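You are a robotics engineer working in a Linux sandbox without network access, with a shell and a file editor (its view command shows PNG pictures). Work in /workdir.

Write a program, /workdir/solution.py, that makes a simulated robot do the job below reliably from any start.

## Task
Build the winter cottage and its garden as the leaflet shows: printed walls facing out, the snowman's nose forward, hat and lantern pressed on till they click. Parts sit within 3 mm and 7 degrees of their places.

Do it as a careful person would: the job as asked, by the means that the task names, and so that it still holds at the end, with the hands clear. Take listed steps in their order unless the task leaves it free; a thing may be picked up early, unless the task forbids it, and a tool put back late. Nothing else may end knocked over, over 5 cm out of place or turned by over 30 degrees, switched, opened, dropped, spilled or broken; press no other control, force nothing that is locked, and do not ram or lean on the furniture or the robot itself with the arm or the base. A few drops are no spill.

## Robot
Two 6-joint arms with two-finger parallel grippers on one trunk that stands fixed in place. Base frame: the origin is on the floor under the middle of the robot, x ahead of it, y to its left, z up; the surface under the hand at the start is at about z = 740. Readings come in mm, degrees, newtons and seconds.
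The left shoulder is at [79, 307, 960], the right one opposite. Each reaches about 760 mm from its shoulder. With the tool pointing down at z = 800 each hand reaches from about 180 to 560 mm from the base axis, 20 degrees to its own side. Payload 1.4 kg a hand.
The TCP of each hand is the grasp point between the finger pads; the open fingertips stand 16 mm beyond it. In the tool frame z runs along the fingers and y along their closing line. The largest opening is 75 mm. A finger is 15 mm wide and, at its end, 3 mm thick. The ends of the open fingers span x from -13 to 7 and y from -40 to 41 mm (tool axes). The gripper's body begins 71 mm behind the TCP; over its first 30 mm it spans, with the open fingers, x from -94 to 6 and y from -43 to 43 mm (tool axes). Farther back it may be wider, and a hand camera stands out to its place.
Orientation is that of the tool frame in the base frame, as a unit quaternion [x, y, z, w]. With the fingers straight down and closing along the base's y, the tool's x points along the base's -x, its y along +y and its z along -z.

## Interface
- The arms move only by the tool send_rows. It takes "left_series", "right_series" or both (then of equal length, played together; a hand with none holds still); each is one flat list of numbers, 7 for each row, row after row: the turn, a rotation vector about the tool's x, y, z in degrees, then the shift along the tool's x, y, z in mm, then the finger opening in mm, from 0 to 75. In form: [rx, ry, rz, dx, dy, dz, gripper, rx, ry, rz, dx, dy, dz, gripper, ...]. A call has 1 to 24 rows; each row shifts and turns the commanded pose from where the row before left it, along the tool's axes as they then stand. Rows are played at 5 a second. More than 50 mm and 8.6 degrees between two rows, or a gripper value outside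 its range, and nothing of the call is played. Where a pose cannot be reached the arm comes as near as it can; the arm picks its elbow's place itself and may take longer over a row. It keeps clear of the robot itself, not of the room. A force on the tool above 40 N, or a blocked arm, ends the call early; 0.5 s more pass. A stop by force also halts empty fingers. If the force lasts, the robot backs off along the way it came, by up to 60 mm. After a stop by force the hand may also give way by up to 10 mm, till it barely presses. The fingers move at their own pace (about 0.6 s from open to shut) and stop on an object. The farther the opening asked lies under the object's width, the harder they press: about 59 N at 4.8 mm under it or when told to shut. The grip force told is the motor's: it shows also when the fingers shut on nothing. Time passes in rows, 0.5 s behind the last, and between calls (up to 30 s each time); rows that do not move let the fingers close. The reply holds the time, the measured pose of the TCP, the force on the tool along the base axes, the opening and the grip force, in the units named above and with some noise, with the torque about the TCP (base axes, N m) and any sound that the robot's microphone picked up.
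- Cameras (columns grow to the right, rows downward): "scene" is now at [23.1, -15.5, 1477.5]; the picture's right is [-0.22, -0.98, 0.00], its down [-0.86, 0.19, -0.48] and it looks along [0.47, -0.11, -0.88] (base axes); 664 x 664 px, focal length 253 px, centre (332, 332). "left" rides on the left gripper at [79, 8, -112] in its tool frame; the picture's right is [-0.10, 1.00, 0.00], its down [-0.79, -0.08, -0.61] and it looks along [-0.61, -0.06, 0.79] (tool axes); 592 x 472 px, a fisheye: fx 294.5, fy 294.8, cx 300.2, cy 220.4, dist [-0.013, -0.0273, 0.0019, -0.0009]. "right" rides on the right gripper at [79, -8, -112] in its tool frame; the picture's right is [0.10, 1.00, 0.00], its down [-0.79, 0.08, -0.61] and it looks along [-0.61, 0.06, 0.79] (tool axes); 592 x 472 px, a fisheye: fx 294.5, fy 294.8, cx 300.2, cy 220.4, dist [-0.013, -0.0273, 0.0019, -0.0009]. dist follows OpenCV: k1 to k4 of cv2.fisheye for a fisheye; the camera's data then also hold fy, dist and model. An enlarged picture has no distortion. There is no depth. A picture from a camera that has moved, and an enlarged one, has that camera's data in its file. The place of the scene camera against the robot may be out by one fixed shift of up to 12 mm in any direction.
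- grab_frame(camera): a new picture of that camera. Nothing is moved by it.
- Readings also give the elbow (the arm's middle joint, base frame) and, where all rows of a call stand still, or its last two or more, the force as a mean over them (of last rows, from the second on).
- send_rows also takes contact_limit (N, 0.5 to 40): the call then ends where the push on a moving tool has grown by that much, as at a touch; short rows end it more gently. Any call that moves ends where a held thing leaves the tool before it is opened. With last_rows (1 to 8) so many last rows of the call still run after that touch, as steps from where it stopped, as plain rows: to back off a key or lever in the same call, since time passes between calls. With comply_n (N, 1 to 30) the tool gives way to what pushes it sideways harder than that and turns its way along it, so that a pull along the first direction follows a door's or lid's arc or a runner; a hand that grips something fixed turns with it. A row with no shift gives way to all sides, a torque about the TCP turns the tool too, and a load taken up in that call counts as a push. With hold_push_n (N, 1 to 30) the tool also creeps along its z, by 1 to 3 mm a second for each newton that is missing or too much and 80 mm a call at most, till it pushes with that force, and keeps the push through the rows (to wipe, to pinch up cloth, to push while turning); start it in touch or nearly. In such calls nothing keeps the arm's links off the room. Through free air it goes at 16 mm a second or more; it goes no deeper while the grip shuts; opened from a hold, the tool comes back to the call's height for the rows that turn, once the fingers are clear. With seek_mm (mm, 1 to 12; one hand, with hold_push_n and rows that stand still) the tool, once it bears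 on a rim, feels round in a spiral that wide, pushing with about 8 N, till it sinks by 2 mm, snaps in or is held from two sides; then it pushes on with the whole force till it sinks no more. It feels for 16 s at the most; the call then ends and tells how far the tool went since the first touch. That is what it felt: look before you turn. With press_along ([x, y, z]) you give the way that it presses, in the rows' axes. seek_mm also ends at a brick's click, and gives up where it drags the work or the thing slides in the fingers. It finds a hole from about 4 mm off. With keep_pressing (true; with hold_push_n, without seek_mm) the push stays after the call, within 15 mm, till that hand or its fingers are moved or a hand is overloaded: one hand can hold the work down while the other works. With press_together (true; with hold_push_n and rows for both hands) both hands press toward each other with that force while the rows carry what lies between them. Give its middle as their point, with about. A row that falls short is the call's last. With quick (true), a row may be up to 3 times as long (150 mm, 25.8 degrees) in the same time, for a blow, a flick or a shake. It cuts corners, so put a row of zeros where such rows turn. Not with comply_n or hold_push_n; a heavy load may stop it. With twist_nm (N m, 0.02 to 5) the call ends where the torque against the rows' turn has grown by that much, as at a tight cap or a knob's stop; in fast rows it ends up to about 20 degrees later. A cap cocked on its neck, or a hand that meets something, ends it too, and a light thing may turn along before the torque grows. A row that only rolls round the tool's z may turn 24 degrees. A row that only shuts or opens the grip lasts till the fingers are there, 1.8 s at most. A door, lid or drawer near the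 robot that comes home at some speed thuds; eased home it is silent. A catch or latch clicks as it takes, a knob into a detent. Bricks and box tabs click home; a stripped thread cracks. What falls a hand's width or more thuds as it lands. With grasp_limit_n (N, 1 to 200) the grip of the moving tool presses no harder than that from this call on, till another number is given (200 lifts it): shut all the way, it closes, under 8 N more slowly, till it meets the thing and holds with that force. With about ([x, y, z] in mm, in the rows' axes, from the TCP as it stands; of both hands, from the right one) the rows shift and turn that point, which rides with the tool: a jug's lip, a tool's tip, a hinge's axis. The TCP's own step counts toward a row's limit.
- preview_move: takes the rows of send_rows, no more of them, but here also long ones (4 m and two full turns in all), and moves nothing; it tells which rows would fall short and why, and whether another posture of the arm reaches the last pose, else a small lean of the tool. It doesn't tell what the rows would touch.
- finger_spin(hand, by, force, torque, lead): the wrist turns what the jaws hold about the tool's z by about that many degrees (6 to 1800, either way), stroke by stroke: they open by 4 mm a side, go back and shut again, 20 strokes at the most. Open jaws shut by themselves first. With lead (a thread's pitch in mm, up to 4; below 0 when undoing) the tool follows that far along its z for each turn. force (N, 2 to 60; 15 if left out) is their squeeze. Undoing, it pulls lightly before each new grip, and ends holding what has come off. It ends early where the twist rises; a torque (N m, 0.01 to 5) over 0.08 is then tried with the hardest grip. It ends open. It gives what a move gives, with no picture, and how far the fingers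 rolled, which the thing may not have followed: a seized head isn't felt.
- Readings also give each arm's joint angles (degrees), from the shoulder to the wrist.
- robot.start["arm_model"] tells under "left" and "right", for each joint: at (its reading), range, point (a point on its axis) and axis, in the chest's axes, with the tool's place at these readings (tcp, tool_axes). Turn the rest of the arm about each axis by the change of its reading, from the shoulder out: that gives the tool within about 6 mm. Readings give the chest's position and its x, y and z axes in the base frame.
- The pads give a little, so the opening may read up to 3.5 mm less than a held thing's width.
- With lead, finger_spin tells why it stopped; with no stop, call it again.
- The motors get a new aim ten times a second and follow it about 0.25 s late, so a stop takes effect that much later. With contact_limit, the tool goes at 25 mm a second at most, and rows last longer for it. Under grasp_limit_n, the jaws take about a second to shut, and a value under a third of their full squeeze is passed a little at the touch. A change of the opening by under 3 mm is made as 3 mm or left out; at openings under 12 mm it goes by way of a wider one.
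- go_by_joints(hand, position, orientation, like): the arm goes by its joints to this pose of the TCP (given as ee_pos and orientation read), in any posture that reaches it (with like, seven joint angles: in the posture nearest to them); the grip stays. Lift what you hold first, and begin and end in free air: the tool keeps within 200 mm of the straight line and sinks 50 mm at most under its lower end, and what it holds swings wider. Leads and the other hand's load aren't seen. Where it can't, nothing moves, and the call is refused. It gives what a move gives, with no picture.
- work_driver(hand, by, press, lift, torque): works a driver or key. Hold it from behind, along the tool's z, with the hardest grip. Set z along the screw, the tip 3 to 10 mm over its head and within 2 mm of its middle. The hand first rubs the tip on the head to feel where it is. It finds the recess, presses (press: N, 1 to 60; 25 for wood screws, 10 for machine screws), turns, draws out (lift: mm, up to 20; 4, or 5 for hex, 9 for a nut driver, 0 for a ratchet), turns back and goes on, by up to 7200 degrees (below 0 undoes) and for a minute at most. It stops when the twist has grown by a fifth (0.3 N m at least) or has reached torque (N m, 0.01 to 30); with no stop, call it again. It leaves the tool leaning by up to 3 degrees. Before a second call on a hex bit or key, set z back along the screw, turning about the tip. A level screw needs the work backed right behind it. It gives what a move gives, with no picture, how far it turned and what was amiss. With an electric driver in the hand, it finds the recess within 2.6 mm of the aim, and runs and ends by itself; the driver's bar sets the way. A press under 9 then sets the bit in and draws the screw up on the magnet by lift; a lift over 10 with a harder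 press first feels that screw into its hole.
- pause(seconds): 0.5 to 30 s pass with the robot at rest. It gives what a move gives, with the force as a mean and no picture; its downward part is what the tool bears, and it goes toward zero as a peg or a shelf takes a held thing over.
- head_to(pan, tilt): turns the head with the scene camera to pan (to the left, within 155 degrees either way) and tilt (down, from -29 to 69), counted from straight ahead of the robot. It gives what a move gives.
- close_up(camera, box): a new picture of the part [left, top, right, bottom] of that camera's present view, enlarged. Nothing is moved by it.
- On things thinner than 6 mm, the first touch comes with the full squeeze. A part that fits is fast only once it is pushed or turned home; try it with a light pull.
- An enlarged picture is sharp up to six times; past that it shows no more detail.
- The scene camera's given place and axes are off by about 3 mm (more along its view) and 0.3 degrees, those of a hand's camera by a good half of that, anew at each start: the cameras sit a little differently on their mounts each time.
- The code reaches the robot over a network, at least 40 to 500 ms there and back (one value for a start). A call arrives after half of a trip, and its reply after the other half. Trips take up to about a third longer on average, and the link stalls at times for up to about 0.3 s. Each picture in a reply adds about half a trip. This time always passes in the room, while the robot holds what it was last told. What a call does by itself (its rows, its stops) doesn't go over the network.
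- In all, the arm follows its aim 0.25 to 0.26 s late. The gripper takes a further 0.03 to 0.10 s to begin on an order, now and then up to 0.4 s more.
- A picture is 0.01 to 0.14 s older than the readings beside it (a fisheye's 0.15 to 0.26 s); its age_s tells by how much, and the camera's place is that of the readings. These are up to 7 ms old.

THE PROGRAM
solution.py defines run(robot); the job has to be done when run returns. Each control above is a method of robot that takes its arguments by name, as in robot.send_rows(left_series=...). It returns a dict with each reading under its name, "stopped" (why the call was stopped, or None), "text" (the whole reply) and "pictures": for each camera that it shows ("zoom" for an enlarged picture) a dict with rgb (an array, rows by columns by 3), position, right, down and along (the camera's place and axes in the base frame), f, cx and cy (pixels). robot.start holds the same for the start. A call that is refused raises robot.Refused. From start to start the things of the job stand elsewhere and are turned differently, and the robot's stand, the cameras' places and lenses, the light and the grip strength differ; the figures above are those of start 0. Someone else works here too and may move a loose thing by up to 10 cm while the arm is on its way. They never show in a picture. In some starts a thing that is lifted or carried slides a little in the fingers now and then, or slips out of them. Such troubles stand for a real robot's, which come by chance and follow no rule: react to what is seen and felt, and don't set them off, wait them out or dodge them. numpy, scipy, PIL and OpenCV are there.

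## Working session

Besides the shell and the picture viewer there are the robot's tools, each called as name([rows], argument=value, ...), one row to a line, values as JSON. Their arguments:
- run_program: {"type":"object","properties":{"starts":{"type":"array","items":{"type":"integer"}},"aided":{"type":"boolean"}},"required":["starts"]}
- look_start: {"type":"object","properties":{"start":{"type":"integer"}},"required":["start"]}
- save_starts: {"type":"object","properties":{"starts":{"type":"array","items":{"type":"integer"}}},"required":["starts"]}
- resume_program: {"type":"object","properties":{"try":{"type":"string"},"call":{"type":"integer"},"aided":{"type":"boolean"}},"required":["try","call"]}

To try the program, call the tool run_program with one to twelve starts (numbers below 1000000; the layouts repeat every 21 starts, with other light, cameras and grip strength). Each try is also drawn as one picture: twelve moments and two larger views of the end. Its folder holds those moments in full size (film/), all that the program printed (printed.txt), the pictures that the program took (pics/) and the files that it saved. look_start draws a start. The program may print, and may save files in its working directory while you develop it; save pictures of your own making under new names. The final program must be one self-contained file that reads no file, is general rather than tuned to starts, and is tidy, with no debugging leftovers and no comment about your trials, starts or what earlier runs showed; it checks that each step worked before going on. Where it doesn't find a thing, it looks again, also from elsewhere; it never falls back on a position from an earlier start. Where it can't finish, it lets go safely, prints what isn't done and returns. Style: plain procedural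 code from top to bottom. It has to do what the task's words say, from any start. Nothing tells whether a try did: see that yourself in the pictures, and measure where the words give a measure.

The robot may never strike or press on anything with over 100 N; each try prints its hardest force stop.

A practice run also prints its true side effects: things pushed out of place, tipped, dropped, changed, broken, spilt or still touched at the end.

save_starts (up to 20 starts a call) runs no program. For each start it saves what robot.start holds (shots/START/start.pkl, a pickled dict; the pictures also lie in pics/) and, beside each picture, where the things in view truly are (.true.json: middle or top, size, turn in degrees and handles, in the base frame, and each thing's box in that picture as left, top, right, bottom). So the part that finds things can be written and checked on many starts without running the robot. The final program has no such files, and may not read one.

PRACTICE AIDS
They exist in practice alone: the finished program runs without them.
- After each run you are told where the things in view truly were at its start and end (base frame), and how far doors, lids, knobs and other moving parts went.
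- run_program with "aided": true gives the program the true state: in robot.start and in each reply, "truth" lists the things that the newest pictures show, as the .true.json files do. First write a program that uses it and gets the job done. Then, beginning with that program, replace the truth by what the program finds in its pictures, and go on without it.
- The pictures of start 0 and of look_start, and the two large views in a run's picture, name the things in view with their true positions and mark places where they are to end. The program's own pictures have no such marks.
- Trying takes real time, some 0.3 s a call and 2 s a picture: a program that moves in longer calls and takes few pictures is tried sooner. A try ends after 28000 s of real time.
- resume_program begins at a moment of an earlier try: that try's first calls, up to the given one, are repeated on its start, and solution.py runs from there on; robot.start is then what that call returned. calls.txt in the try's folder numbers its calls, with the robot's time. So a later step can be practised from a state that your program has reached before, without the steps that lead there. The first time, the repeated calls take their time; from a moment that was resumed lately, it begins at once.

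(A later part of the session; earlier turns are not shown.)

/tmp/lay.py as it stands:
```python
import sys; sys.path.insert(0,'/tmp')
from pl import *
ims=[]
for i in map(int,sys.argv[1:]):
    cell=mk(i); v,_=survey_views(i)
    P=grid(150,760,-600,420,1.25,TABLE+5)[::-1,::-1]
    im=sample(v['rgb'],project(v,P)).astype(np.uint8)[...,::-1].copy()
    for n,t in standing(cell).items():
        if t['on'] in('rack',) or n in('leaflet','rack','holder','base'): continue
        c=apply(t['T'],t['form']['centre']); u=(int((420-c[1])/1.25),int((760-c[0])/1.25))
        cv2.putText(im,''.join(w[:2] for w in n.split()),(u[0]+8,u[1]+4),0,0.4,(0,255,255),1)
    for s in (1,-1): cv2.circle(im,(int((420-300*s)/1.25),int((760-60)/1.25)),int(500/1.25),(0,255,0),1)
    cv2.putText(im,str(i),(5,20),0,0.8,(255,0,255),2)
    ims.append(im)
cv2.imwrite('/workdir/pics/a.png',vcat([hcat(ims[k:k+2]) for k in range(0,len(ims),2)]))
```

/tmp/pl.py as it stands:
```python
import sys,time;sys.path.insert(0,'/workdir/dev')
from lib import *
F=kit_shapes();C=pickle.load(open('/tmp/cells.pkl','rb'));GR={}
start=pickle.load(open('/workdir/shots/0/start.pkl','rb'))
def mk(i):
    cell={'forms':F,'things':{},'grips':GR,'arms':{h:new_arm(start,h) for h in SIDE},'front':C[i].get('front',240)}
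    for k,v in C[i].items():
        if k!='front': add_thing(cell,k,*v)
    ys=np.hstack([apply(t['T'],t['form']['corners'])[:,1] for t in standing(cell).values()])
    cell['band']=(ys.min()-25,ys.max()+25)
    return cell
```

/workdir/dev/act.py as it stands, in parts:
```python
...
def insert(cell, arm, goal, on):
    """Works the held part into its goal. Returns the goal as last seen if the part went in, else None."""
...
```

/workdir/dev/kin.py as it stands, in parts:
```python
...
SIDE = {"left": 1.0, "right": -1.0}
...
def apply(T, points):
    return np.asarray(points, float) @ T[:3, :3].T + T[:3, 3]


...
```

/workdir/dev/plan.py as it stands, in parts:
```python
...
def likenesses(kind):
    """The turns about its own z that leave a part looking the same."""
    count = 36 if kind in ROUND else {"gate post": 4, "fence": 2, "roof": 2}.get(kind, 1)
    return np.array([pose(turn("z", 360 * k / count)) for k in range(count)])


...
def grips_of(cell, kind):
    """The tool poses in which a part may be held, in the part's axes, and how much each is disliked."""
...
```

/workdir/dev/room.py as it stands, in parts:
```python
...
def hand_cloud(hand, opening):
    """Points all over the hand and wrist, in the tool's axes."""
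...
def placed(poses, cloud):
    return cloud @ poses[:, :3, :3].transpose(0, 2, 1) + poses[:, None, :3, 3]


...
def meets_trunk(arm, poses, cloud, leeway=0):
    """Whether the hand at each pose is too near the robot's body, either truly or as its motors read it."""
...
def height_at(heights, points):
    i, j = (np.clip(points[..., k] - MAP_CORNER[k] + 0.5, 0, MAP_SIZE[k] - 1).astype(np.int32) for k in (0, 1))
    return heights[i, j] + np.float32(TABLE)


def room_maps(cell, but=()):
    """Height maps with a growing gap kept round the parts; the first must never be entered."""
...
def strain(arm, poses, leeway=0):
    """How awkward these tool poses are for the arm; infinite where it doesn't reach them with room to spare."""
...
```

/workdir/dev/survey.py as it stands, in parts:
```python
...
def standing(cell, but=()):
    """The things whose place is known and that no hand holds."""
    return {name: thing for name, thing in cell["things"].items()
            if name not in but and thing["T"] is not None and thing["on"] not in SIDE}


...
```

```bash
cd /workdir/dev; python3 /tmp/lay.py 7 10 3 19; cat > /tmp/t7.py <<'EOF'
import sys; sys.path.insert(0,'/tmp')
from pl import *
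for i in range(20):
    cell=mk(i)
    print(i,[(n,apply(t['T'],t['form']['centre'])[:2].round()) for n,t in standing(cell).items() if apply(t['T'],t['form']['centre'])[0]<260])
cell=mk(7); th=cell['things']['tea light']; T=th['T']
g,d=grips_of(cell,'tea light'); maps=room_maps(cell,['tea light'])
for dx in (0,15):
 for hand in SIDE:
  arm=cell['arms'][hand]; arm['errors'][0]=dx
  P=(T@likenesses('tea light')@g[:,None]).reshape(-1,4,4); cl=hand_cloud(hand,47)
  a=np.isfinite(strain(arm,P)); b=~(height_at(maps[...,0],placed(P,cl))+.5>placed(P,cl)[...,2]).any(1); c=~meets_trunk(arm,P,cl[::4])
  print(dx,hand,len(P),a.sum(),b.sum(),c.sum(),(a&b).sum(),(a&c).sum(),(b&c).sum(),(a&b&c).sum())
EOF
python3 /tmp/t7.py
```

```text
0 []
1 []
2 [('roof', array([260., 193.])), ('tea light', array([249.,  28.])), ('lantern', array([253., -65.])), ('hat', array([ 198., -248.]))]
3 [('roof', array([252., 167.])), ('tea light', array([ 224., -160.])), ('snowman head', array([239.,   1.])), ('hat', array([ 227., -355.]))]
4 [('roof', array([231., 148.])), ('green tree', array([ 239., -374.])), ('snowman head', array([ 229., -174.])), ('lantern', array([227., -39.])), ('hat', array([241.,  25.]))]
5 []
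6 []
7 [('roof', array([219., 222.])), ('green tree', array([ 200., -283.])), ('tea light', array([190., 113.])), ('snowman head', array([ 221., -224.])), ('lantern', array([235., -38.])), ('hat', array([ 229., -174.]))]
8 [('snowman head', array([ 241., -257.]))]
9 []
10 [('roof', array([224., 217.])), ('tea light', array([219.,  92.])), ('gold tree', array([ 201., -234.]))]
11 []
12 []
13 []
14 []
15 []
16 []
17 []
18 [('snowman head', array([ 233., -392.])), ('lantern', array([223., -78.]))]
19 [('green tree', array([ 238., -230.])), ('gold tree', array([ 218., -117.])), ('lantern', array([233., -69.])), ('hat', array([236., -18.]))]
0 left 1908 504 570 181 334 43 23 22
0 right 1908 375 572 55 273 32 24 21
15 left 1908 477 570 0 316 0 0 0
15 right 1908 359 572 0 257 0 0 0
```

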